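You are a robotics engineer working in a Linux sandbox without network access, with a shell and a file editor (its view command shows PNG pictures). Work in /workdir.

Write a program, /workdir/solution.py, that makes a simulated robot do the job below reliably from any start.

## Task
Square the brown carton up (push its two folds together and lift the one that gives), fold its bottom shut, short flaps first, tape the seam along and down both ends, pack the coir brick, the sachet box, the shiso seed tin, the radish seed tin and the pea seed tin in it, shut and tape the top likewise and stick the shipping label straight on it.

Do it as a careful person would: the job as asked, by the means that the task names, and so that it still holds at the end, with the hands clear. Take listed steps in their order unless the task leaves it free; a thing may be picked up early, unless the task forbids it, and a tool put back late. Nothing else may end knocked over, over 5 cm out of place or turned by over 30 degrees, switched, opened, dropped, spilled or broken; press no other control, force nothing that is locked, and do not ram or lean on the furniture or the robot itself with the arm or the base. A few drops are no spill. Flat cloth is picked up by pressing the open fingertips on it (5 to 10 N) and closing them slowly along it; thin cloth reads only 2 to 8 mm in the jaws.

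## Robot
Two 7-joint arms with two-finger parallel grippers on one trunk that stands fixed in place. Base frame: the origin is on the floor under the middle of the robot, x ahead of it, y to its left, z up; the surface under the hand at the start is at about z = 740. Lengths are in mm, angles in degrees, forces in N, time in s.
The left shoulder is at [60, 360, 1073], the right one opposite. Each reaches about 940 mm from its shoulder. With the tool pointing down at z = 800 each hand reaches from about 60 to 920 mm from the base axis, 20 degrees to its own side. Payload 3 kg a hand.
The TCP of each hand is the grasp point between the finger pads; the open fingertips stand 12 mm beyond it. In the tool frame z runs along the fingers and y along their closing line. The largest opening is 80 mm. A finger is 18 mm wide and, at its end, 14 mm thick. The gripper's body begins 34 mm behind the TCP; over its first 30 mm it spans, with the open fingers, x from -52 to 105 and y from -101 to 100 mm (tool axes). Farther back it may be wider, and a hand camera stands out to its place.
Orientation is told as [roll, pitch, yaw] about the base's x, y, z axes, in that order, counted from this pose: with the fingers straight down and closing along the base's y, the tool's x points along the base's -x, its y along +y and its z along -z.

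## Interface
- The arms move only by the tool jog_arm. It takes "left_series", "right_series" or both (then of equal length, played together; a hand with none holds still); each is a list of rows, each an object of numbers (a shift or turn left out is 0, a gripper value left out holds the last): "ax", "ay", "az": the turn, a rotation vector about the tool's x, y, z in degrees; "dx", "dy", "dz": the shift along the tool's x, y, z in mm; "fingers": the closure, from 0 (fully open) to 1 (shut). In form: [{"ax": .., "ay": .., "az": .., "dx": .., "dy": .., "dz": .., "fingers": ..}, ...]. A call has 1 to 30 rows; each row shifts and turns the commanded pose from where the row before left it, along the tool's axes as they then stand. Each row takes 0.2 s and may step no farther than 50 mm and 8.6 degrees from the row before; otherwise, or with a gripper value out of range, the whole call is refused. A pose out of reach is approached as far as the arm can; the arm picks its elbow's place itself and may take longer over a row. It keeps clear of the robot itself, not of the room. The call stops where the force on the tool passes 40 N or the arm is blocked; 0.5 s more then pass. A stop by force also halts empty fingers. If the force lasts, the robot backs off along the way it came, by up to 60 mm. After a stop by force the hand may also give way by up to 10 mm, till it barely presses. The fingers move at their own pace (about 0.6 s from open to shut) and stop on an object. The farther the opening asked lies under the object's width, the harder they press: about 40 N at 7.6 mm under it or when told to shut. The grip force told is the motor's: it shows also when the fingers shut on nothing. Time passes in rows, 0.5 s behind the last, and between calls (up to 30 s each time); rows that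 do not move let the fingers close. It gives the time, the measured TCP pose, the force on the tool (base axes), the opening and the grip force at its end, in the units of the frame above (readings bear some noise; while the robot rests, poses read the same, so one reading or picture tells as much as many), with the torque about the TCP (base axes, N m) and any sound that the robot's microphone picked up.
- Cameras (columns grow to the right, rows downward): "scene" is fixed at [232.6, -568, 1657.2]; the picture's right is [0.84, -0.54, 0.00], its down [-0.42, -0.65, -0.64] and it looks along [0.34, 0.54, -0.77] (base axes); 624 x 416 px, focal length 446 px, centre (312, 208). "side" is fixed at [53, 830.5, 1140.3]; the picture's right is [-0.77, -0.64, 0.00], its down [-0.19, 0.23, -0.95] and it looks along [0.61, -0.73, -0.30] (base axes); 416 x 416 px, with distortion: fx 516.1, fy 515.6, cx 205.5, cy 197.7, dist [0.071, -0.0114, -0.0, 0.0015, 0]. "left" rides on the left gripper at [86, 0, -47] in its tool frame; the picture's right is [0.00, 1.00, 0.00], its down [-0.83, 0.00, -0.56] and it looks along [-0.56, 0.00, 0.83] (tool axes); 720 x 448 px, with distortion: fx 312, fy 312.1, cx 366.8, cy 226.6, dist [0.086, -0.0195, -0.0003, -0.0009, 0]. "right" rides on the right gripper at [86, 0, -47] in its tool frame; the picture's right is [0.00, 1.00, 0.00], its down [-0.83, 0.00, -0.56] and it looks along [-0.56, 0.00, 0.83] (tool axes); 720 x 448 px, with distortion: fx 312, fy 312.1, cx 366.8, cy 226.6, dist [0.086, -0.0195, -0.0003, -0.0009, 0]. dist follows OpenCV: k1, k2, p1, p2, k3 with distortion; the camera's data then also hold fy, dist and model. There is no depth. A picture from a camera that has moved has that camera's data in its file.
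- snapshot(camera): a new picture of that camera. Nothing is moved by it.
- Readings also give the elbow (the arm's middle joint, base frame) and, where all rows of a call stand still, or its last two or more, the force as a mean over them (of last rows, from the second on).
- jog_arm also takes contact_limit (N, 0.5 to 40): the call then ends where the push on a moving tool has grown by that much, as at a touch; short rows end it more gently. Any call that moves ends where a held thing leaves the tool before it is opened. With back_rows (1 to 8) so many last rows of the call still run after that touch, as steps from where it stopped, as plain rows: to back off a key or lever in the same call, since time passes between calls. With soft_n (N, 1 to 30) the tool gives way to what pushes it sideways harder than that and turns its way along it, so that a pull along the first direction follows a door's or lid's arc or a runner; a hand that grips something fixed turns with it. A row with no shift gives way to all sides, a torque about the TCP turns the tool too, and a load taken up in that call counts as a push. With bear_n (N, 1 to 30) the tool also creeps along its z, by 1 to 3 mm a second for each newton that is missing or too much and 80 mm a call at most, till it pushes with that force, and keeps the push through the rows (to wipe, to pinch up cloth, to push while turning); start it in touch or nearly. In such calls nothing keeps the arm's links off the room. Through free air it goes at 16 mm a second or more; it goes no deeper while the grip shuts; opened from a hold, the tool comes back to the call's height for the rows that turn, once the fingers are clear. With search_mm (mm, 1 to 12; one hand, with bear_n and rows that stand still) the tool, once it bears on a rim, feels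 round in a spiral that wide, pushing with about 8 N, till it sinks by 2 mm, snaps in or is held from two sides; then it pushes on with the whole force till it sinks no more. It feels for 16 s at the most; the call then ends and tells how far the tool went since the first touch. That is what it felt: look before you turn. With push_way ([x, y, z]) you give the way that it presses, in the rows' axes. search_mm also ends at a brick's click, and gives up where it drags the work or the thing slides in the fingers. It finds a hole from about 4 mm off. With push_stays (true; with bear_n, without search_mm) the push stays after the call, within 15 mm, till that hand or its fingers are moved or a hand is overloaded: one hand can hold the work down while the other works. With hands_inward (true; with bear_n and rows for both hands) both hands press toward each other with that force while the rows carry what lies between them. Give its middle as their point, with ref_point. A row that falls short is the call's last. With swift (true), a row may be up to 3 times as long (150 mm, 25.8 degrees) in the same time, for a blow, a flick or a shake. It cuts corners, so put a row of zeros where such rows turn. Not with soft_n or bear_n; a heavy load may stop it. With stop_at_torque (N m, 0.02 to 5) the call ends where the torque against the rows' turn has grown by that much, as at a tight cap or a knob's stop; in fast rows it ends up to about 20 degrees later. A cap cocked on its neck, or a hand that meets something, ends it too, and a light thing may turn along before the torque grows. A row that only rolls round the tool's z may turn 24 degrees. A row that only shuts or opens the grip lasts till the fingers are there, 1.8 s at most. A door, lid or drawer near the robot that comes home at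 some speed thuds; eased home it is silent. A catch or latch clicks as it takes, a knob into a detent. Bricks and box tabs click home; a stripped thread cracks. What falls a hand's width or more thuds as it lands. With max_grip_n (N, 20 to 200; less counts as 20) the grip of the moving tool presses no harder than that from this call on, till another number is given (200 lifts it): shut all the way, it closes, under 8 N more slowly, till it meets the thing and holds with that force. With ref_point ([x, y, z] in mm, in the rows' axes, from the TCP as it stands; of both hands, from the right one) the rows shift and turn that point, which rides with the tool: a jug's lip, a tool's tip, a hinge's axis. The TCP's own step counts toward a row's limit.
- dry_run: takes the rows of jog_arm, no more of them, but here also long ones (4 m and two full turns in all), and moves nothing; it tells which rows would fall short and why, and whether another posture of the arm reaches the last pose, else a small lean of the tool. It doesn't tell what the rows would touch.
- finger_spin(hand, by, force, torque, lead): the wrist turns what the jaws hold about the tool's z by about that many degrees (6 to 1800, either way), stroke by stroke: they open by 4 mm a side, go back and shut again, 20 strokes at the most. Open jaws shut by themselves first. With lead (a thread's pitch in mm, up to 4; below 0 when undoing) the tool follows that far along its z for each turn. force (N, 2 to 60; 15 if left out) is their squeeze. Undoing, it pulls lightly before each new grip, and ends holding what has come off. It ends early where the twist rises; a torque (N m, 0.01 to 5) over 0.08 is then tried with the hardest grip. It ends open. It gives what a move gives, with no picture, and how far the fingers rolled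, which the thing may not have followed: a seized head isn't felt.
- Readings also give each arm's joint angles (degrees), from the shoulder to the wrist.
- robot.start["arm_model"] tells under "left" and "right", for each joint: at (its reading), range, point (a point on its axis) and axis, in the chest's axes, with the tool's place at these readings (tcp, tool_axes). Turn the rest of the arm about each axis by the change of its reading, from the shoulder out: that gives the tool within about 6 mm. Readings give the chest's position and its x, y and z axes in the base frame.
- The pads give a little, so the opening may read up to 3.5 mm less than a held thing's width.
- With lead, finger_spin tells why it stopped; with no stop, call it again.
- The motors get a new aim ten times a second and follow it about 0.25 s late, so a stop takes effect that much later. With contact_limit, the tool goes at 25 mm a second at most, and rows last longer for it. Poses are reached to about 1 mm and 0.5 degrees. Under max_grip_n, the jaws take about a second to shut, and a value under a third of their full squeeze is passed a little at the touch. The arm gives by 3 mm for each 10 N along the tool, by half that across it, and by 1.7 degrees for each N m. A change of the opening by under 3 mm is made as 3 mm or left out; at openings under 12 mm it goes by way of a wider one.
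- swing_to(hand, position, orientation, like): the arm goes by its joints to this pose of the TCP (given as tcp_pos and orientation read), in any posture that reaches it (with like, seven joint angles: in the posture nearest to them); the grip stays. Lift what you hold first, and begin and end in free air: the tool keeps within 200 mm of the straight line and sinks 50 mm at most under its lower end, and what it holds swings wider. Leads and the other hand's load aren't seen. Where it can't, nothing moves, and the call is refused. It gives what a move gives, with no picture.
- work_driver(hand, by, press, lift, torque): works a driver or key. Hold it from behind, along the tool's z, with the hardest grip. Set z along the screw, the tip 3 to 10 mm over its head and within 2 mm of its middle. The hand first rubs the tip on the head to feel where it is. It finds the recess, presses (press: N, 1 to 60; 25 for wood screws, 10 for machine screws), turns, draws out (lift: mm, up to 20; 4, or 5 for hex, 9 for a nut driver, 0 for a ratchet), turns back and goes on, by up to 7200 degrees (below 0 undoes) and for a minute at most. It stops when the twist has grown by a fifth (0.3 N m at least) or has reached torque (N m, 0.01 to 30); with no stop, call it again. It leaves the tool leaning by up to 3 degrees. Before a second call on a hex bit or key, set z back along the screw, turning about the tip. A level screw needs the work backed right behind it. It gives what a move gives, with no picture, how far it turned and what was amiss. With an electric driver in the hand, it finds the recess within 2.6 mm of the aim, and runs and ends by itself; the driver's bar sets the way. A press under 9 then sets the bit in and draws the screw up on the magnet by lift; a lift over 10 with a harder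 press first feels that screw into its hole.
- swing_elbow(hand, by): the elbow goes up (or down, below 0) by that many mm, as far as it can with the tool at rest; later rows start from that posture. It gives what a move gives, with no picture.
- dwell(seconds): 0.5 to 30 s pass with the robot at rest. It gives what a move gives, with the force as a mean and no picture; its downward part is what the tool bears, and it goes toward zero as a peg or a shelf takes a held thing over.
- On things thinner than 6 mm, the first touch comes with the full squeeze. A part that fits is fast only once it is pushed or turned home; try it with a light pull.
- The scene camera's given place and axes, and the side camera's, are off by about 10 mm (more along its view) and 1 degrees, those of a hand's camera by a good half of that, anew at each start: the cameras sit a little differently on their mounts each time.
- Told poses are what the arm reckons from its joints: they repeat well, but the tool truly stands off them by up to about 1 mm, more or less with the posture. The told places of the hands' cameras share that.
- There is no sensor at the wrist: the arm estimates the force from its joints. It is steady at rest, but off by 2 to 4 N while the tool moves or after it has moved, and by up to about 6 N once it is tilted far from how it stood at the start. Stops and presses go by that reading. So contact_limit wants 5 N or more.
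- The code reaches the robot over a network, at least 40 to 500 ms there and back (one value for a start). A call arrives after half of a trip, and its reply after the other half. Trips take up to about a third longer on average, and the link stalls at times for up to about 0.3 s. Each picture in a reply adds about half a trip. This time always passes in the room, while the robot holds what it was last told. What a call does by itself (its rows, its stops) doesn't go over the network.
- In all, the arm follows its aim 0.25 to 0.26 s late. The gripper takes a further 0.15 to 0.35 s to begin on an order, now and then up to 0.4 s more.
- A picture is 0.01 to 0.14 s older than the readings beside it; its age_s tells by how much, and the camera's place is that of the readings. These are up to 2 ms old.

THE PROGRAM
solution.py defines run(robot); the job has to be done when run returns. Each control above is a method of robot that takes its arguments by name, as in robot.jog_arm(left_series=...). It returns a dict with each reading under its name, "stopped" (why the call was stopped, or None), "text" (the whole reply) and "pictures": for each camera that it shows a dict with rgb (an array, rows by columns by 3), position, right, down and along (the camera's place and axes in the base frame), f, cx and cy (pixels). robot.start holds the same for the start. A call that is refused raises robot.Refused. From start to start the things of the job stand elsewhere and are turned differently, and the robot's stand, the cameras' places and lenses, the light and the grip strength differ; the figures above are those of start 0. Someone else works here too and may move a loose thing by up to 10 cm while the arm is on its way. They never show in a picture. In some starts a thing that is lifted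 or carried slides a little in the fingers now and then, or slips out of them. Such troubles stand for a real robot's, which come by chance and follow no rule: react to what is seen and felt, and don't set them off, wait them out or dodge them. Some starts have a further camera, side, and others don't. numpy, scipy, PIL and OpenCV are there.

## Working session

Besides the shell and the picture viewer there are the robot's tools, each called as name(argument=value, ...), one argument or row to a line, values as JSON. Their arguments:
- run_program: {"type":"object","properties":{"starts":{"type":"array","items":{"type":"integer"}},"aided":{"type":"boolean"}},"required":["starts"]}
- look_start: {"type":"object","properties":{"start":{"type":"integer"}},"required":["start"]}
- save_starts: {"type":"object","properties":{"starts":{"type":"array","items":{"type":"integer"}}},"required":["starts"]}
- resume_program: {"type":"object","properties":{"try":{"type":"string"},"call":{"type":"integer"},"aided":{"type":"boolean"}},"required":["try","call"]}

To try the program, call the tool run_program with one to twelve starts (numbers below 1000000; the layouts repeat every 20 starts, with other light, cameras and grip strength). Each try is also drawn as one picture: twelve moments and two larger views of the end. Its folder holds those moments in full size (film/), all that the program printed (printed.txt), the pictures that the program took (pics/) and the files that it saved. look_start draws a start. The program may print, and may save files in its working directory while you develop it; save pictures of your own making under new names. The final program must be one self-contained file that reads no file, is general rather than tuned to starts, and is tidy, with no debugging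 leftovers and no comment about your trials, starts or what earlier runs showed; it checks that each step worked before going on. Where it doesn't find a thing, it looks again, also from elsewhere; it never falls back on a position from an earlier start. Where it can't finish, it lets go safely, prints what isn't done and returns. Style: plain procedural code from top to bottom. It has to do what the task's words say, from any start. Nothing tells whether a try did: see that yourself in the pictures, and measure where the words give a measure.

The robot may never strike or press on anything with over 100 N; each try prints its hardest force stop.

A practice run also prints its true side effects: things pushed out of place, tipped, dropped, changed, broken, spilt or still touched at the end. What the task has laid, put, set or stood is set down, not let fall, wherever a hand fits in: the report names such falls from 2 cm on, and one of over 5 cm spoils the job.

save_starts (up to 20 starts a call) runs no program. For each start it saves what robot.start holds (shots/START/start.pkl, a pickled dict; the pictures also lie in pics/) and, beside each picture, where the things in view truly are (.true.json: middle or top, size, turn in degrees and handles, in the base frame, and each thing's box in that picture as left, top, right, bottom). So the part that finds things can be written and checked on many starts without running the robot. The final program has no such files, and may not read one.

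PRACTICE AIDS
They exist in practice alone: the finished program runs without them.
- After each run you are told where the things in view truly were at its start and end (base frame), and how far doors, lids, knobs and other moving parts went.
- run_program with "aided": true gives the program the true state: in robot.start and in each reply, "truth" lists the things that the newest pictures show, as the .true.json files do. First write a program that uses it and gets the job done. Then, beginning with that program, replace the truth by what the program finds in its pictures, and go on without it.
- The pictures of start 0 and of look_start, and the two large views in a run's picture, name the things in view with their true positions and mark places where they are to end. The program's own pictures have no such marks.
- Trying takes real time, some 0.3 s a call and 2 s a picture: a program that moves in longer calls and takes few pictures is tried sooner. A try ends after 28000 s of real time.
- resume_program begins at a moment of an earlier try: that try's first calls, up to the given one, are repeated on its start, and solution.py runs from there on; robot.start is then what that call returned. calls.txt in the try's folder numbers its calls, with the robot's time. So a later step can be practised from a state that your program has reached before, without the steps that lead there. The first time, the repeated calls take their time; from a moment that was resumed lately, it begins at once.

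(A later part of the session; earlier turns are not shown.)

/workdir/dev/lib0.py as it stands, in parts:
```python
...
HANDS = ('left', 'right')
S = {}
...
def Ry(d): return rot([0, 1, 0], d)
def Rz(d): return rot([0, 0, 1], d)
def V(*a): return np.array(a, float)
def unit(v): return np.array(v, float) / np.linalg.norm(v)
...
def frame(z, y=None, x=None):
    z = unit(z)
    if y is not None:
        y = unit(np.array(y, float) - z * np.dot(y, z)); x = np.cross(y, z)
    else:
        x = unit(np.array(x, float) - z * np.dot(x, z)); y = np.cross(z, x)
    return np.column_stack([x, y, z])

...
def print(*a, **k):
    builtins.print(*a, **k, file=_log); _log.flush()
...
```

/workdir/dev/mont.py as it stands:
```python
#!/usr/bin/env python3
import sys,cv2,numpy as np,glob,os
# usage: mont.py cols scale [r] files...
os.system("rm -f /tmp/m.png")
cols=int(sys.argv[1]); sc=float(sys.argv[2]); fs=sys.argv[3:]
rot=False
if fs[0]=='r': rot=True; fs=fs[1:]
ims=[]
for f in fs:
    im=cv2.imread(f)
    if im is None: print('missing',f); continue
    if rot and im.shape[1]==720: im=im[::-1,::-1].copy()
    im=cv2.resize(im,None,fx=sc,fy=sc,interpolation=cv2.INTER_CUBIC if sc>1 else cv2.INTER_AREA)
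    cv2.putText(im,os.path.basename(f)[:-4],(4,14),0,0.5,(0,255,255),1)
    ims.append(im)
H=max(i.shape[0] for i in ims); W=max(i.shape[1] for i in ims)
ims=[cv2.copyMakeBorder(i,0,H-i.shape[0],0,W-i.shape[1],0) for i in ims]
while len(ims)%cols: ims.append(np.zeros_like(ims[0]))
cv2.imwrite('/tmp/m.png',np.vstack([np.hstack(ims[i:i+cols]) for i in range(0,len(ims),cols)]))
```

View /workdir/start0/pics/000_scene.png

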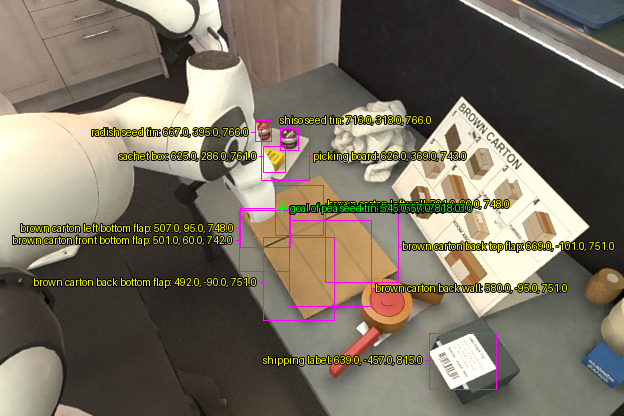

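```bash
cd /workdir; ls runs; ls runs/033_start16 runs/029_start16; cat dev/vis.py; cat dev/kin.py; cat dev/e6.py
```

```text
002_start16
003_start12
004_start12
005_start12
006_start12
007_start12
008_start12
009_start16
010_start16
011_start16
012_start16
013_start16
014_start16
015_start16
015_start3
016_start16
017_start16
018_start16
019_start16
020_start16
021_start16
022_start16
023_start16
024_start16
025_start16
026_start16
027_start16
028_start16
029_start16
030_start16
031_start16
032_start16
033_start16
034_start16
035_start16
036_start16
037_start16
038_start16
039_start16
040_start16
041_start16
042_start16
runs/029_start16:
c0.pkl
c0.png
calls.txt
film
film.png
g0.pkl
g0.png
log.txt
pics
printed.txt
r0.pkl
r0.png
s0.pkl
s0.png
solution.py

runs/033_start16:
c0.pkl
c0.png
c1.pkl
c1.png
c2.pkl
c2.png
c3.pkl
c3.png
c30.pkl
c30.png
c50.pkl
c50.png
calls.txt
film
film.png
l0.pkl
l0.png
l1.pkl
l1.png
l2.pkl
l2.png
log.txt
pics
printed.txt
solution.py
import numpy as np, cv2
from scipy.spatial.transform import Rotation as Rot
from scipy.optimize import least_squares

def camera_of(pic, fix=None):
    axes = np.column_stack([pic['right'], pic['down'], pic['along']])
    u, _, vt = np.linalg.svd(axes); axes = u @ vt
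    place = np.array(pic['position'], float)
    if fix is None: fix = pic.get('fix', np.zeros(6))
    return place + axes @ fix[:3], axes @ Rot.from_rotvec(np.radians(fix[3:])).as_matrix()

def project(pic, P):
    place, axes = camera_of(pic)
    d = (np.asarray(P, float) - place) @ axes
    z = np.where(d[..., 2] > 1, d[..., 2], np.nan)
    x, y = d[..., 0] / z, d[..., 1] / z
    if pic.get('dist') is not None:
        k1, k2, p1, p2, k3 = pic['dist']
        r = x * x + y * y
        r = np.where(r < 3, r, np.nan)
        s = 1 + r * (k1 + r * (k2 + r * k3))
        x, y = x * s + 2 * p1 * x * y + p2 * (r + 2 * x * x), y * s + p1 * (r + 2 * y * y) + 2 * p2 * x * y
    return np.nan_to_num(np.stack([x * pic['f'] + pic['cx'], y * pic.get('fy', pic['f']) + pic['cy']], -1), nan=-999)

def rays(pic, uv):
    K = np.array([[pic['f'], 0, pic['cx']], [0, pic.get('fy', pic['f']), pic['cy']], [0, 0, 1]])
    n = cv2.undistortPointsIter(np.asarray(uv, float).reshape(-1, 1, 2), K, pic.get('dist'), None, None, (3, 20, 1e-6)).reshape(-1, 2)
    place, axes = camera_of(pic)
    d = np.column_stack([n, np.ones(len(n))]) @ axes.T
    return place, d / np.linalg.norm(d, axis=1)[:, None]

def on_plane(pic, uv, z):
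    o, d = rays(pic, uv)
    return o + d * ((z - o[2]) / d[:, 2])[:, None]

def finger_mask(pic):
    h, w = pic['rgb'].shape[:2]
    m = np.full((h, w), 255, np.uint8)
    cv2.fillPoly(m, [np.array([[60, 448], [150, 335], [265, 320], [265, 448]]), np.array([[470, 448], [470, 320], [590, 335], [680, 448]])], 0)
    return m

def plan_view(pic, z, centre, half, res):
    a = np.arange(-half, half, res)
    X, Y = np.meshgrid(centre[0] - a, centre[1] - a, indexing='ij')
    uv = project(pic, np.stack([X, Y, np.full_like(X, z)], -1)).astype(np.float32)
    return cv2.remap(pic['rgb'], uv[..., 0], uv[..., 1], cv2.INTER_CUBIC), cv2.remap(finger_mask(pic), uv[..., 0], uv[..., 1], cv2.INTER_NEAREST)

def calibrate(pics, centre, z=775, verbose=False):
    sift = cv2.SIFT_create(contrastThreshold=0.02, enable_precise_upscale=True)
    feats = []
    half, res = 330, 0.8
    for pic in pics:
        pic['fix'] = np.zeros(6)
        im, mask = plan_view(pic, z, centre, half, res)
        kp, des = sift.detectAndCompute(cv2.cvtColor(im, cv2.COLOR_RGB2GRAY), cv2.erode(mask, np.ones((15, 15))))
        keep = [i for i, k in enumerate(kp) if k.size < 14]
        pt = np.array([kp[i].pt for i in keep])
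        P = np.column_stack([centre[0] + half - pt[:, 1] * res, centre[1] + half - pt[:, 0] * res, np.full(len(pt), z)])
        place, axes = camera_of(pic)
        d = (P - place) @ axes
        feats.append((P, d / np.linalg.norm(d, axis=1)[:, None], des[keep]))
    pairs = []
    for i in range(len(pics)):
        for j in range(i):
            near = (np.linalg.norm(feats[i][0][:, None] - feats[j][0][None], axis=2) < 60).astype(np.uint8)
            m = [a[0] for a in cv2.BFMatcher().knnMatch(feats[i][2], feats[j][2], k=2, mask=near) if len(a) == 2 and a[0].distance < min(0.7 * a[1].distance, 230)]
            if m: pairs.append((i, j, feats[i][1][[a.queryIdx for a in m]], feats[j][1][[a.trainIdx for a in m]]))
    def errors(fix):
        cams = [camera_of(p, fix) for p in pics]
        out = []
        for i, j, a, b in pairs:
            a, b = a @ cams[i][1].T, b @ cams[j][1].T
            base = cams[i][0] - cams[j][0]
            spread = np.hypot(np.linalg.norm(np.cross(base, a), axis=1), np.linalg.norm(np.cross(base, b), axis=1))
            out.append(np.cross(a, b) @ base / spread * pics[i]['f'])
        return np.concatenate(out)
    fix = np.zeros(6)
    prior = np.array([5, 5, 7, .6, .6, .6])
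    for scale in (10, 6, 3, 2, 1, 1, 0.6, 0.6):
        weight = 1 / (1 + (errors(fix) / scale) ** 2)
        fix = least_squares(lambda f: np.concatenate([errors(f) * weight, f / prior * 2]), fix).x
    e = errors(fix)
    if verbose: print('n', len(e), 'inl', (abs(e) < 1).sum(), 'med', np.median(abs(e)).round(2), 'before', np.median(abs(errors(np.zeros(6)))).round(2), 'fix', fix.round(2), [len(p[2]) for p in pairs])
    for p in pics: p['fix'] = fix
    return fix
import numpy as np, pickle
from scipy.spatial.transform import Rotation as Rot
from scipy.optimize import least_squares
np.set_printoptions(precision=0, suppress=True, linewidth=200)
_s = pickle.load(open('/workdir/shots/0/start.pkl', 'rb'))
M = _s['arm_model']; CH = np.array([0, 0, 1073.])
exec(open('/workdir/dev/lib0.py').read().split('def init')[0])
np.set_printoptions(precision=0)
def cosd(a): return np.cos(np.radians(a))
def sind(a): return np.sin(np.radians(a))
def place(R, on_tool, at): return (np.array(at, float) - R @ np.array(on_tool, float), R)
def fk(h, q, joints=False):
    m = M[h]; R = np.eye(3); t = np.zeros(3); pts = []; axes = []
    for i in range(7):
        a = np.array(m['axis'][i]); p = np.array(m['point'][i]); a = a / np.linalg.norm(a)
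        pts.append(R @ p + t + CH); axes.append(R @ a)
        Ri = Rot.from_rotvec(a * np.radians(q[i] - m['at'][i])).as_matrix()
        t = t + R @ (p - Ri @ p); R = R @ Ri
    out = (R @ np.array(m['tcp']) + t + CH, R @ np.array(m['tool_axes']).T)
    return (out, pts, axes) if joints else out
RNG = np.array(M['left']['range']); MID = np.array([0, 0, 0, 110, 0, 60, -45.])
def ik(h, pose, q0, pull=0.02, it=60):
    q = np.array(q0, float)
    for k in range(it):
        (p, R), pts, axes = fk(h, q, True)
        e = np.concatenate([(pose[0] - p) / 300, Rot.from_matrix(pose[1] @ R.T).as_rotvec()])
        J = np.array([np.concatenate([np.cross(a, p - c) / 300, a]) for a, c in zip(axes, pts)]).T
        Jp = J.T @ np.linalg.inv(J @ J.T + 1e-4 * np.eye(6))
        u = (q - RNG.mean(1)) / (RNG[:, 1] - RNG[:, 0]) * 2
        g = -pull * (np.radians(q - MID) * np.array([.3, .3, 1, 0, .1, 0, 0]) + 20 * u ** 9) * (k < it - 8)
        dq = Jp @ e + (np.eye(7) - Jp @ J) @ g
        q = np.clip(q + np.degrees(np.clip(dq, -.3, .3)), RNG[:, 0], RNG[:, 1])
    p, R = fk(h, q)
    return q, np.linalg.norm(p - pose[0]) + 5 * np.degrees(np.linalg.norm(Rot.from_matrix(pose[1] @ R.T).as_rotvec()))
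def between(a, b, t):
    return (a[0] + (b[0] - a[0]) * t, a[1] @ Rot.from_rotvec(Rot.from_matrix(a[1].T @ b[1]).as_rotvec() * t).as_matrix())
def track(h, poses, q0=None, show=True, tag=''):
    q = np.array(M['left']['at']) if q0 is None else q0
    cur = fk(h, q); out = []
    for pose in poses:
        ang = np.degrees(np.linalg.norm(Rot.from_matrix(cur[1].T @ pose[1]).as_rotvec()))
        n = max(1, int(max(ang / 15, np.linalg.norm(pose[0] - cur[0]) / 80)))
        for k in range(1, n + 1): q, e = ik(h, between(cur, pose, k / n), q, it=14 if k < n else 30)
        cur = pose; out.append((q, e))
        if show:
            pts = fk(h, q, True)[1]
            print(tag, h[0], q, 'err %.0f' % e, 'margin %.0f' % np.minimum(q - RNG[:, 0], RNG[:, 1] - q).min(), 'elbow', pts[3], 'wrist', pts[4])
    return out
def run(robot):
    init(robot)
    tl, trr = V(540, 330, 760), V(560, -290, 770)
    views = [((-120, 0, 300), 0), ((-10, 110, 280), -70), ((-190, 40, 240), -15), ((-10, -110, 280), 70), ((30, 0, 300), 0)]
    for k, (d, yaw) in enumerate(views):
        x = Rz(yaw) @ V(-1, 0, 0)
        move(left=cam_pose(tl + d, tl, x=x), right=cam_pose(trr + d, trr, x=x)); report()
        snap('left', 'cl%d' % k); snap('right', 'cr%d' % k)
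```

```bash
cd /workdir/dev; cat > arm.py <<'EOF'


# ---------------------------------------------------------------- postures

def chain(hand, q):
    """TCP places, tool axes, joint points and joint axes of an arm, for many sets of joint angles at once."""
    model, chest = S['model'][hand], S['chest']
    turn, offset = np.tile(np.eye(3), (len(q), 1, 1)), np.zeros((len(q), 3))
    points, axes = [], []
    for i in range(7):
        point, axis = model['point'][i] + chest, unit(model['axis'][i])
        points.append(turn @ point + offset)
        axes.append(turn @ axis)
        turn = turn @ Rot.from_rotvec(np.radians(q[:, i:i + 1] - model['at'][i]) * axis).as_matrix()
        offset = points[-1] - turn @ point
    return turn @ (model['tcp'] + chest) + offset, turn @ np.transpose(model['tool_axes']), np.stack(points, 1), np.stack(axes, 1)


def solve(hand, pose, q, rounds, bounded=False):
    """Moves the joint angles to a pose by least steps, as the arm does. Gives them and what each set misses by."""
    low, high = np.transpose(S['model'][hand]['range'])
    for _ in range(rounds):
        p, R, points, axes = chain(hand, q)
        miss = np.hstack([(pose[0] - p) / 300, Rot.from_matrix(pose[1] @ R.transpose(0, 2, 1)).as_rotvec()])
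        J = np.concatenate([np.cross(axes, (p[:, None] - points) / 300), axes], 2)
        step = J @ np.linalg.solve(J.transpose(0, 2, 1) @ J + 1e-3 * np.eye(6), miss[..., None])
        q = q + np.degrees(np.clip(step[..., 0], -0.4, 0.4))
        if bounded:
            q = np.clip(q, low, high)
    return q, np.linalg.norm(miss, axis=1) * 300


def limbs(hand, q):
    """Points along the arm, from the upper arm to the gripper's body."""
    p, R, points, _ = chain(hand, q)
    shoulder, elbow, wrist = points[:, 1], points[:, 3], points[:, 4]
    upper = [shoulder + (elbow - shoulder) * t for t in (0.5, 1)]
    fore = [elbow + (wrist - elbow) * t for t in (0.25, 0.5, 0.75, 1)]
    return np.stack(upper + fore + [points[:, 6], p - R[:, :, 2] * 125], 1)


def leeway(hand, q):
    """Degrees to each joint's limit, and half the mm to the mast, the other arm's column and the table."""
    low, high = np.transpose(S['model'][hand]['range'])
    x, y, z = limbs(hand, q).transpose(2, 0, 1)
    mast = np.hypot(x + 150, y) - 110
    column = np.sqrt((x - 60) ** 2 + (y + SIDE[hand] * 360) ** 2 + np.maximum(z - 1100, 0) ** 2) - 175
    table = z[:, :-1] - TABLE - 110
    return np.column_stack([np.minimum(q - low, high - q), mast.min(1) / 2, column.min(1) / 2, table.min(1) / 2])


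def postures(hand, poses, q=None):
    """Follows a list of poses from many postures. Gives the joint angles along the way and each posture's least leeway."""
    if q is None:
        low, high = np.transpose(S['model'][hand]['range'])
        q = low + (high - low) * np.random.default_rng(0).uniform(0.1, 0.9, (150, 7))
        q, _ = solve(hand, poses[0], q, 30, bounded=True)
    way, least = [], np.full((len(q), 11), 999.0)
    for pose in [poses[0]] + [between(a, b, t) for a, b in zip(poses, poses[1:]) for t in fractions(a, b, 50, 10)]:
        before = q
        q, miss = solve(hand, pose, q, 4)
        way.append(q)
        least = np.minimum(least, np.column_stack([leeway(hand, q), np.where(miss < 3, 60 - abs(q - before).max(1), -99)]))
    return np.stack(way, 1), least
EOF
cat > off.py <<'EOF'
# offline harness
import pickle, sys
exec(open('/workdir/dev/lib0.py').read().split('def init')[0])
np.set_printoptions(precision=0, suppress=True, linewidth=220)
_s = pickle.load(open('/workdir/shots/0/start.pkl', 'rb'))
S['model'] = _s['arm_model']; S['chest'] = V(0, 0, 1073)
SIDE = dict(left=1, right=-1); TABLE = 740
def cosd(a): return np.cos(np.radians(a))
def sind(a): return np.sin(np.radians(a))
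def place(R, on_tool, at): return (np.array(at, float) - R @ np.array(on_tool, float), R)
def between(a, b, t):
    return (a[0] + (b[0] - a[0]) * t, a[1] @ Rot.from_rotvec(Rot.from_matrix(a[1].T @ b[1]).as_rotvec() * t).as_matrix())
def fractions(a, b, mm, deg):
    ang = np.degrees(Rot.from_matrix(a[1].T @ b[1]).magnitude())
    n = max(1, int(np.ceil(max(np.linalg.norm(b[0] - a[0]) / mm, ang / deg))))
    return np.arange(1, n + 1) / n
exec(open('/workdir/dev/arm.py').read())
NAMES = ['q1', 'q2', 'q3', 'q4', 'q5', 'q6', 'q7', 'ms', 'co', 'tb', 'jp']
def best(h, poses, q=None):
    way, least = postures(h, poses, q)
    i = least.min(1).argmax()
    return least[i].min(), NAMES[least[i].argmin()], way[i]
EOF
cat > k4.py <<'EOF'
from off import *
import time
def clamp(h, c, K, tilt, cam):
    s = SIDE[h]
    R = K @ frame(V(0, -s * cosd(tilt), -sind(tilt)), x=V(0, 0, cam))
    return place(R, V(0, 0, 12), c + K @ V(0, s * 76, 0))
t=time.time()
for o in ((480,-40),(480,-100),(600,10),(560,-40),(560,-110)):
  for psi in (-35,-50):
    s='%s %d: '%(o,psi)
    for z,tilt,cam in ((847,35,-1),(813,30,1),(813,45,1),(866,0,1),(866,30,1),(866,45,1)):
        for h in HANDS:
            r=best(h,[clamp(h,V(*o,z),Rz(psi),tilt,cam)]); s+=' %3.0f/%s'%r[:2]
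        s+=' |'
    print(s)
print(time.time()-t)
EOF
python3 k4.py
```

```text
(480, -40) -35:   31/tb  19/q4 |   9/tb   9/tb |  21/tb  21/tb |   8/tb   8/tb |  36/tb  18/q5 |  48/tb  25/q4 |
(480, -40) -50:   31/tb   0/q5 |   9/tb -11/q5 |  21/tb  12/q5 |   8/tb   8/tb |  36/tb  -5/q5 |  48/tb  19/q4 |
(480, -100) -35:   31/tb  19/q4 |   9/tb   9/tb |  21/tb  21/tb |   8/tb   8/tb |  36/tb  18/q4 |  48/tb  23/q4 |
(480, -100) -50:   31/tb   4/q5 |   9/tb  -0/q5 |  21/tb  12/q5 |   8/tb   8/tb |  36/tb   2/q5 |  48/tb  16/q4 |
(600, 10) -35:   31/tb  28/q5 |   9/tb   9/tb |  21/tb  21/tb |   8/tb   8/tb |  36/tb  26/q5 |  48/tb  43/q5 |
(600, 10) -50:   31/tb  10/q5 |   9/tb  -2/q5 |  21/tb  21/tb | -99/jp   8/tb |  36/q2   5/q5 |  47/q2  30/q5 |
(560, -40) -35:   31/tb  29/q5 |   9/tb   9/tb |  21/tb  21/tb |   8/tb   8/tb |  36/tb  28/q5 |  48/tb  37/q4 |
(560, -40) -50:   31/tb   8/q5 |   9/tb  -2/q5 |  21/tb  19/q5 |   8/tb   8/tb |  36/tb   4/q5 |  48/tb  27/q5 |
(560, -110) -35:   31/tb  31/tb |   9/tb   9/tb |  21/tb  21/tb |   8/tb   8/tb |  36/tb  31/q4 |  48/tb  35/q4 |
(560, -110) -50:   31/tb  14/q5 |   9/tb   8/q5 |  21/tb  21/tb | -99/jp   8/tb |  36/tb  12/q5 |  46/q2  27/q4 |
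3.4366614818573
```

```bash
cd /workdir/dev; cat > k5.py <<'EOF'
from off import *
import time
def clamp(h, c, psi, roll, tilt):
    s = SIDE[h]
    R = Rz(psi) @ Ry(roll) @ frame(V(0, -s * cosd(tilt), -sind(tilt)), x=V(0, 0, -1))
    return place(R, V(0, 0, 12), c + Rz(psi) @ V(0, s * 76, 0))
t=time.time()
for o in ((480,-40),(480,-100),(600,10),(560,-40),(560,-110)):
  o=V(*o,0)
  for psi in (-45,):
    for d in (1,-1):
      for mid,dy,zz in ((0,40,930),(-20,40,930),(0,80,1000)):
        s='%s %d d%d mid %d: '%(o,psi,d,mid)
        for h in HANDS:
            m=o+V(0,dy,zz)
            P=[clamp(h,o+V(0,0,857),psi,0,45),clamp(h,o+V(0,0,880),psi,0,45),clamp(h,m,mid,0,15),clamp(h,m,mid,45*d,0),clamp(h,m,mid,90*d,0),clamp(h,m,mid,135*d,0),clamp(h,m,mid,180*d,-15),clamp(h,o+V(0,0,830),psi,180*d,-45),clamp(h,o+V(0,0,804),psi,180*d,-45)]
            r=best(h,P); s+=' %3.0f/%s %s'%(r[0],r[1],r[2][0])
        print(s)
print(time.time()-t)
EOF
python3 k5.py
```

```text
[480. -40.   0.] -45 d1 mid 0:   17/tb [-110.  -52.  123.  102.   77.   95. -150.]  10/ms [ -47.  -58.  100.  157.  142.   50. -100.]
[480. -40.   0.] -45 d1 mid -20:   17/tb [-119.  -43.  135.  103.   68.   87. -148.]   8/q5 [-46. -59. 101. 157. 142.  51. -99.]
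[480. -40.   0.] -45 d1 mid 0:   17/tb [-119.  -43.  136.  103.   68.   86. -148.]  10/ms [ -47.  -58.  100.  157.  142.   50. -100.]
[480. -40.   0.] -45 d-1 mid 0:  -46/q7 [139. -99. -93. 104. -56.  76. -77.] -11/q6 [ -74.   88.   72.  157. -142.   49.   55.]
[480. -40.   0.] -45 d-1 mid -20:  -46/q7 [-40.  90.  82. 105. -48.  70. -81.] -23/q6 [ 150.  -42. -116.  163.   19.  -51.  -51.]
[480. -40.   0.] -45 d-1 mid 0:  -46/q7 [139. -99. -93. 104. -56.  76. -77.] -15/q6 [-11.  27.  42. 165.   1. -48. -25.]
[ 480. -100.    0.] -45 d1 mid 0:   17/tb [  73.   57.  -59.   96.   83.   97. -145.]  13/q5 [  83.    2.  -53.  155.  149.   23. -161.]
[ 480. -100.    0.] -45 d1 mid -20:   17/tb [-112.  -51.  129.   97.   77.   91. -144.]  13/q5 [  89.    2.  -59.  155.  149.   23. -160.]
[ 480. -100.    0.] -45 d1 mid 0:   17/tb [  65.   48.  -46.   97.   73.   88. -143.]  14/q5 [  83.    2.  -53.  155.  149.   23. -161.]
[ 480. -100.    0.] -45 d-1 mid 0:  -45/q7 [148. -99. -93.  98. -56.  74. -75.] -18/q6 [-23.  25.  40. 169. -12. -48. -25.]
[ 480. -100.    0.] -45 d-1 mid -20:  -45/q7 [ 149.  -87. -101.  100.  -43.   65.  -81.] -14/q6 [-39.  34.  58. 170.   1. -47. -42.]
[ 480. -100.    0.] -45 d-1 mid 0:  -45/q7 [148. -99. -93.  98. -56.  74. -75.] -15/q5 [  96.  -77. -109.  159. -140.   36.   54.]
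[600.  10.   0.] -45 d1 mid 0:   17/tb [ -23.   69.   59.   79.  -14.   75. -108.]  17/tb [-64. -82. 102. 138. 140.  63. -83.]
[600.  10.   0.] -45 d1 mid -20:   17/tb [ -23.   69.   59.   79.  -14.   75. -108.]  17/tb [ 108.   55.  -71.  134.  133.   45. -101.]
[600.  10.   0.] -45 d1 mid 0:   17/tb [ -27.   75.   67.   78.  -23.   77. -104.]  17/tb [-64. -82. 102. 138. 140.  63. -83.]
[600.  10.   0.] -45 d-1 mid 0:  -61/q7 [ 150. -103.  -83.   75.  -59.   93.  -89.] -19/q6 [ 132.  -66. -110.  130. -133.   28.   69.]
[600.  10.   0.] -45 d-1 mid -20:  -60/q7 [ 150. -103.  -83.   75.  -59.   93.  -89.]  -7/q2 [-17.  40.  52. 142.  18. -34. -48.]
[600.  10.   0.] -45 d-1 mid 0:  -61/q7 [ 150. -103.  -83.   75.  -59.   93.  -89.] -16/q6 [ 133.  -63. -111.  130. -134.   26.   72.]
[560. -40.   0.] -45 d1 mid 0:   17/tb [ -21.   64.   57.   87.   -9.   67. -107.]  17/tb [-62. -64. 102. 147. 137.  57. -98.]
[560. -40.   0.] -45 d1 mid -20:   17/tb [ -25.   71.   65.   87.  -19.   69. -101.]  17/tb [-62. -64. 102. 147. 137.  57. -98.]
[560. -40.   0.] -45 d1 mid 0:   17/tb [ -25.   71.   65.   87.  -19.   69. -101.]  17/tb [ 117.   61.  -77.  146.  137.   55. -100.]
[560. -40.   0.] -45 d-1 mid 0:  -55/q7 [149. -99. -90.  84. -54.  84. -85.] -19/q5 [ 117.  -72. -108.  142. -136.   33.   62.]
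[560. -40.   0.] -45 d-1 mid -20:  -54/q7 [149. -99. -90.  84. -54.  84. -85.] -12/q6 [ 142.  -56. -108.  150.   34.  -45.  -78.]
[560. -40.   0.] -45 d-1 mid 0:  -55/q7 [149. -99. -90.  84. -54.  84. -85.] -15/q6 [ 118.  -70. -108.  141. -136.   31.   64.]
[ 560. -110.    0.] -45 d1 mid 0:   17/tb [  -9.   64.   51.   79.   -2.   66. -107.]  17/tb [ -71.  -50.  101.  151.  133.   56. -114.]
[ 560. -110.    0.] -45 d1 mid -20:   17/tb [-14.  72.  62.  78. -16.  68. -99.]  17/tb [ -66.  -69.  100.  153.  138.   69. -102.]
[ 560. -110.    0.] -45 d1 mid 0:   17/tb [ -13.   71.   60.   79.  -14.   67. -101.]  17/tb [ -72.  -48.  101.  151.  132.   54. -115.]
[ 560. -110.    0.] -45 d-1 mid 0:  -54/q7 [ 160. -100.  -88.   75.  -55.   82.  -83.] -24/q6 [ 106.  -69. -109.  145. -134.   25.   55.]
[ 560. -110.    0.] -45 d-1 mid -20:  -53/q7 [ 160. -100.  -88.   75.  -55.   82.  -83.]  -4/q5 [-30.  29.  41. 158. -19. -36. -25.]
[ 560. -110.    0.] -45 d-1 mid 0:  -54/q7 [ 160. -100.  -88.   75.  -55.   82.  -83.] -19/q6 [ -72.   66.   70.  144. -135.   23.   59.]
9.607897996902466
```

```bash
cd /workdir/runs; sed -n '/^def run/,/^_run/p' 033_start16/solution.py; cat 033_start16/log.txt | cut -c1-220; cat 029_start16/log.txt | cut -c1-250 | head -30
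```

```text
def run(robot):
    init(robot); snap('side'); fl('start')
    o = V(554, 90, 0); top = 918.75
    def at(s, press, lean=0):
        x, z = seam_way(s, top, press); return gun_pose(o + V(x, 0, z), lean)
    S['cmd', 'right'] = (cmd('right')[0] + V(0, 0, 0), cmd('right')[1])
    shift(left=V(-20, 0, 60), mm=10); fl('left off')
    RL = Rx(-35) @ Rz(-90) @ R0
    shift(left=V(0, 200, 0))
    swing('left', place(RL, V(9, 0, 12), o + V(20, 120, 980)), [8, -2, 7, 126, -16, 61, -66]); report('swung')
    go('left', *place(RL, V(9, 0, 12), o + V(20, 60, 925)), mm=15)
    go('left', *place(RL, V(9, 0, 12), o + V(20, 60, 915)), mm=3); wait(2); fl('left on')
    p = roller_now()
    for x in (30, -10, -60, -105):
        move(right=gun_pose(V(o[0] + x, 90, p[2]), 0), mm=8); gb('x %d' % x); wait(2); gb('   rest')
    snap('scene', 'c0'); snap('left', 'l0')
    for x in (-130, -160, -189):
        move(right=gun_pose(V(o[0] + x, 90, p[2] + 2), 0), mm=5); gb('x %d' % x); wait(2); gb('   rest'); fl()
    snap('scene', 'c1'); snap('left', 'l1')
    for a in (15, 30, 40, 50, 60, 70):
        move(right=gun_pose(V(o[0] - 113 - 76 * cosd(a), 90, p[2] + 2 - 76 * sind(a)), 0), mm=4); gb('a %d' % a); fl()
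        if a in (30, 50): snap('scene', 'c%d' % a)
    snap('scene', 'c2')
    move(right=gun_pose(V(o[0] - 250, 0, 1000), 0), mm=10); gb('away'); snap('scene', 'c3')
    shift(left=V(0, 30, 60)); move(left=cam_pose(o + V(-200, 170, 1030), o + V(-100, 0, 900), x=[0, 0, 1])); snap('left', 'l2'); fl(); names()

_run = run
def run(robot):
    try: _run(robot)
    except Stopped as e:
        print('STOPPED', e); report()
        for c in ('left', 'right', 'scene'): snap(c, 'stop_' + c)
        try: snap('side', 'stop_side')
        except Exception: pass
        parts()
start t=309 c=[557.0, 167.0, 866.0] yaw -180.0 tilt 90 [87.4] baB=90 frB=90 leB=90 riB=91 riT=1 | FL[ 0.7 -0.3 16.6] FR[1.3 0.8 6. ]  
left off t=312 c=[557.0, 167.0, 866.0] yaw -180.0 tilt 90 [87.4] baB=90 frB=90 leB=90 riB=91 riT=1 | FL[ 1.5 -0.7  0.6] FR[-0.2  0.6  6.7]  
[swung] t=318.6 stop=None
    l [574.1 209.3 995.3] [ -0.1 -34.8 -89.8] F [ 1.2 -0.2 -1.2] T [-0.02, 0.04, 0.24] w 64.0 g 0.0 q [ -36.    4.   44.  130.   43.   50. -111.]
    r [ 657.7   90.5 1132.2] [  1.6 -64.1  88.4] F [-0.9 -0.5  5.7] T [-0.23, 0.54, -0.16] w 21.9 g 20.2 q [-27.  50.  76.  98.  15.  30. -76.]
left on t=324 c=[557.0, 167.0, 866.0] yaw -180.0 tilt 90 [92.6] baB=90 frB=90 leB=90 riB=91 | FL[-2.1  0.5 11.4] FR[-1.4 -0.1  5.8]  
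x 30 t=326 roller [582.9  90.5 929.6] F [2.3 0.1 5.1] T [0.06, 0.5, 0.07] gun [ 53.6 -16.7  28. ]  ['heard: rip']
   rest t=327 roller [583.   90.5 929.6] F [2.1 0.  5. ] T [0.04, 0.5, 0.06] gun [ 53.6 -16.6  28. ]  
x -10 t=329 roller [543.1  90.1 929.7] F [1.4 0.6 5.4] T [0.01, 0.48, -0.01] gun [ 53.6 -17.3  28.3]  ['heard: rip']
   rest t=330 roller [543.1  90.1 929.7] F [1.2 0.6 5.5] T [-0.02, 0.48, -0.03] gun [ 53.6 -17.3  28.3]  
x -60 t=332 roller [494.2  90.1 929.7] F [ 1.2 -0.3  9.9] T [-0.04, 0.39, -0.01] gun [ 53.5 -17.4  28.4]  ['heard: rip, rip']
   rest t=334 roller [494.2  90.1 929.7] F [ 1.  -0.4 10. ] T [-0.04, 0.4, -0.02] gun [ 53.5 -17.4  28.4]  
x -105 t=336 roller [449.4  89.3 929.4] F [ 1.5  1.1 10. ] T [-0.23, 0.46, -0.06] gun [ 53.4 -17.2  27.9]  ['heard: rip']
   rest t=337 roller [449.3  89.2 929.4] F [1.5 1.1 9.9] T [-0.23, 0.43, -0.05] gun [ 53.4 -17.3  27.9]  
x -130 t=340 roller [424.8  90.4 928.2] F [ 0.2  0.3 -1.1] T [-0.2, 0.35, -0.01] gun [ 54.2 -17.4  28.4]  
   rest t=341 roller [424.7  90.4 928.2] F [ 0.2  0.3 -1.1] T [-0.21, 0.35, -0.01] gun [ 54.3 -17.5  28.3]  
 t=341 c=[557.0, 168.0, 866.0] yaw -180.0 tilt 90 [87.4] baB=90 frB=90 riB=91 | FL[-2.   1.4 11.5] FR[ 0.2  0.3 -1.1]  
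x -160 t=344 roller [394.6  89.9 927. ] F [ 0.2  1.8 -1.8] T [-0.12, 0.32, -0.07] gun [ 53.9 -16.6  28.8]  
   rest t=345 roller [394.5  90.  927.1] F [ 0.1  1.7 -1.7] T [-0.12, 0.32, -0.07] gun [ 54.  -16.7  28.6]  
 t=345 c=[557.0, 168.0, 866.0] yaw -180.0 tilt 90 [87.4] baB=90 frB=90 riB=91 | FL[-1.5  1.2 11.6] FR[ 0.1  1.7 -1.7]  
x -189 t=347 roller [365.6  89.7 927. ] F [ 0.   0.6 -2.1] T [0.09, 0.32, -0.03] gun [ 54.2 -17.6  28.1]  
   rest t=348 roller [365.6  89.7 927. ] F [ 0.   0.7 -2.1] T [0.09, 0.32, -0.04] gun [ 53.8 -16.6  28.8]  
 t=348 c=[557.0, 168.0, 866.0] yaw -180.0 tilt 90 [87.4] baB=90 frB=90 riB=91 | FL[-1.5  1.2 11.5] FR[ 0.   0.7 -2.1]  
a 15 t=351 roller [368.1  89.9 908. ] F [-0.3  1.3 -0.4] T [-0.18, 0.21, -0.02] gun [ 53.9 -17.1  28.7]  
 t=351 c=[557.0, 168.0, 866.0] yaw -180.0 tilt 90 [87.4] baB=90 frB=90 riB=91 | FL[-1.1  0.9 11.2] FR[-0.3  1.3 -0.4]  
a 30 t=353 roller [375.9  89.7 889.6] F [ 0.4  0.5 -2.2] T [-0.05, 0.29, -0.01] gun [ 53.4 -17.3  28.8]  
 t=353 c=[558.0, 168.0, 866.0] yaw -180.0 tilt 90 [87.4] baB=90 frB=90 riB=91 | FL[-1.5  1.2 11.9] FR[ 0.4  0.5 -2.2]  
a 40 t=355 roller [383.4  90.3 879.2] F [ 0.4 -0.1 -2. ] T [-0.05, 0.19, -0.15] gun [ 54.3 -16.8  28.4]  
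 t=355 c=[558.0, 168.0, 866.0] yaw -180.0 tilt 90 [87.4] baB=90 frB=90 riB=91 riT=1 | FL[-1.   0.9 11.5] FR[ 0.4 -0.1 -2. ]  
a 50 t=357 roller [390.1  90.7 874.3] F [-6.3  1.  13. ] T [-0.2, 0.71, -0.28] gun [ 54.8 -14.5  27.2]  
 t=357 c=[558.0, 168.0, 866.0] yaw -180.0 tilt 90 [87.4] baB=90 frB=90 riB=91 riT=1 | FL[-0.2  0.9 10.8] FR[-6.3  1.  13. ]  
a 60 t=360 roller [401.   92.5 871.2] F [-7.   1.1 25.4] T [-0.03, 0.83, -0.2] gun [55.3 -7.8 25.9]  
 t=360 c=[558.0, 168.0, 866.0] yaw -180.0 tilt 90 [87.4] baB=90 frB=90 riB=91 riT=1 | FL[ 0.7  0.6 10.2] FR[-7.   1.1 25.4]  
a 70 t=361 roller [414.5  92.3 867.9] F [-4.9  0.1 33.5] T [-0.13, 0.82, -0.11] gun [52.6 -2.3 24.1]  
 t=361 c=[558.0, 168.0, 866.0] yaw -180.0 tilt 90 [87.4] baB=90 frB=90 riB=92 riT=1 | FL[1.3 0.5 9. ] FR[-4.9  0.1 33.5]  
away t=367 roller [304.3  -0.8 995.6] F [ 0.3  0.3 -1.7] T [-0.2, 0.37, 0.09] gun [ 50.5 -16.9  26.3]  ['heard: snap']
 t=376 c=[557.0, 169.0, 866.0] yaw -180.0 tilt 90 [87.4] baB=90 frB=90 frT=1 riB=92 riT=1 | FL[1.1 0.4 0.5] FR[ 0.2  0.2 -2.7]  
['coir brick', 'sachet box', 'shiso seed tin', 'radish seed tin', 'pea seed tin', 'red tape gun', 'picking board']
start t=229 c=[557.0, 167.0, 866.0] yaw -180.0 tilt 90 [92.6] baB=43 frB=44 leB=90 riB=92 | FL[ 1.3 -0.4 -0.4] FR[-0.5  1.   0.5]  
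  gun [606.0, -252.0, 769.0] 9.0 0 in tool [ 54.4 -17.   26.8] {'handles': [[516.0, -285.0, 769.0]]}
  gun [544.0, -251.0, 1017.0] 10.0 1 in tool [ 53.4 -17.7  28.9] {'handles': [[455.0, -285.0, 1020.0]]}
[upright] t=255.7 stop=None
    l [ 475.4   89.1 1010.8] [  0.2 -19.9   0. ] F [1.2 0.4 0.2] T [0.25, 0.19, 0.15] w 64.0 g 0.0 q [-107.   13.  141.  144.  -35.   34.   62.]
    r [ 737.1 -160.1 1163.5] [ -0.3 -63.8  90.5] F [-1.4  0.5 -2.3] T [-0.05, 0.27, -0.23] w 21.9 g 19.8 q [-50.  52.  78.  90.  14.  57. -84.]
     ["left joints allow a turn about the tool's z of: [290.0, -60.0]", "right joints allow a turn about the tool's z of: [220.0, -160.0]"]
  gun [754.0, -158.0, 1103.0] 88.0 91 in tool [ 53.4 -16.8  28.6] {'handles': [[737.0, -160.0, 1196.0]]}
touch t=258 c=[557.0, 167.0, 866.0] yaw -180.0 tilt 90 [92.6] baB=45 frB=45 leB=90 riB=92 riT=1 | FL[0.9 0.6 1.8] FR[-0.9  0.4 -2.2]  
z 940 t=262 c=[557.0, 167.0, 866.0] yaw -180.0 tilt 90 [92.6] baB=63 frB=64 leB=90 riB=92 riT=1 | FL[2.  0.1 8.1] FR[-0.8  0.4 -2.5]  
[] t=262.1  l [484.1  88.3 955.7] [  0.2 -20.    0. ] F[2.  0.1 8.1] T[-0.03, 0.28, 0.2] w63.7 g0
z 925 t=265 c=[557.0, 167.0, 866.0] yaw -180.0 tilt 90 [92.6] baB=78 frB=79 leB=90 riB=92 riT=1 | FL[ 1.2 -0.3 11.3] FR[-0.6  1.2 -2.4]  
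[] t=265.1  l [484.1  88.7 942.6] [  0.  -19.9   0.1] F[ 1.2 -0.3 11.3] T[0.09, 0.07, -0.13] w62.9 g0
z 919 t=268 c=[557.0, 167.0, 866.0] yaw -180.0 tilt 90 [92.6] baB=85 frB=85 leB=90 riB=92 riT=1 | FL[ 1.4 -0.5 12.1] FR[-0.6  1.3 -2.4]  
[] t=267.6  l [484.   88.8 937.4] [  0.  -20.    0.1] F[ 1.4 -0.5 12.1] T[0.1, 0.17, -0.11] w62.4 g0
z 916 t=270 c=[557.0, 167.0, 866.0] yaw -180.0 tilt 90 [92.6] baB=89 frB=89 leB=90 riB=92 riT=1 | FL[ 3.   0.2 12.6] FR[-0.5  1.2 -2.4]  
[] t=270.0  l [484.1  88.8 934.3] [  0.  -20.    0.1] F[ 3.   0.2 12.6] T[0.21, 0.14, -0.05] w62.1 g0
z 913 t=272 c=[557.0, 167.0, 866.0] yaw -180.0 tilt 90 [92.6] baB=90 frB=90 leB=90 riB=92 riT=1 | FL[ 0.2 -0.1 16.6] FR[-0.7  1.2 -2.3]  
[] t=272.4  l [483.9  88.8 933.3] [  0.  -20.    0.1] F[ 0.2 -0.1 16.6] T[0.17, 0.25, 0.06] w62.1 g0
[at wall] t=278.2 stop=None
    l [483.9  88.7 933.3] [  0.  -20.    0.1] F [ 0.2 -0.1 16.6] T [0.16, 0.26, 0.03] w 62.1 g 0.1 q [-103.   -1.  135.  146.  -31.   19.   60.]
    r [ 726.4   89.7 1067.4] [ -0.3 -63.8  90.5] F [-0.3  0.7 -1.3] T [-0.1, 0.31, 0.01] w 21.9 g 19.8 q [-17.  60.  67.  82.  10.  36. -80.]
     ["left joints allow a turn about the tool's z of: [270.0, -60.0]", "right joints allow a turn about the tool's z of: [220.0, -160.0]"]
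```

```bash
cd /workdir/dev; ./mont.py 2 1 ../runs/033_start16/l0.png ../runs/033_start16/l1.png ../runs/033_start16/c1.png ../runs/029_start16/s0.png
```

```text
(no output)
```

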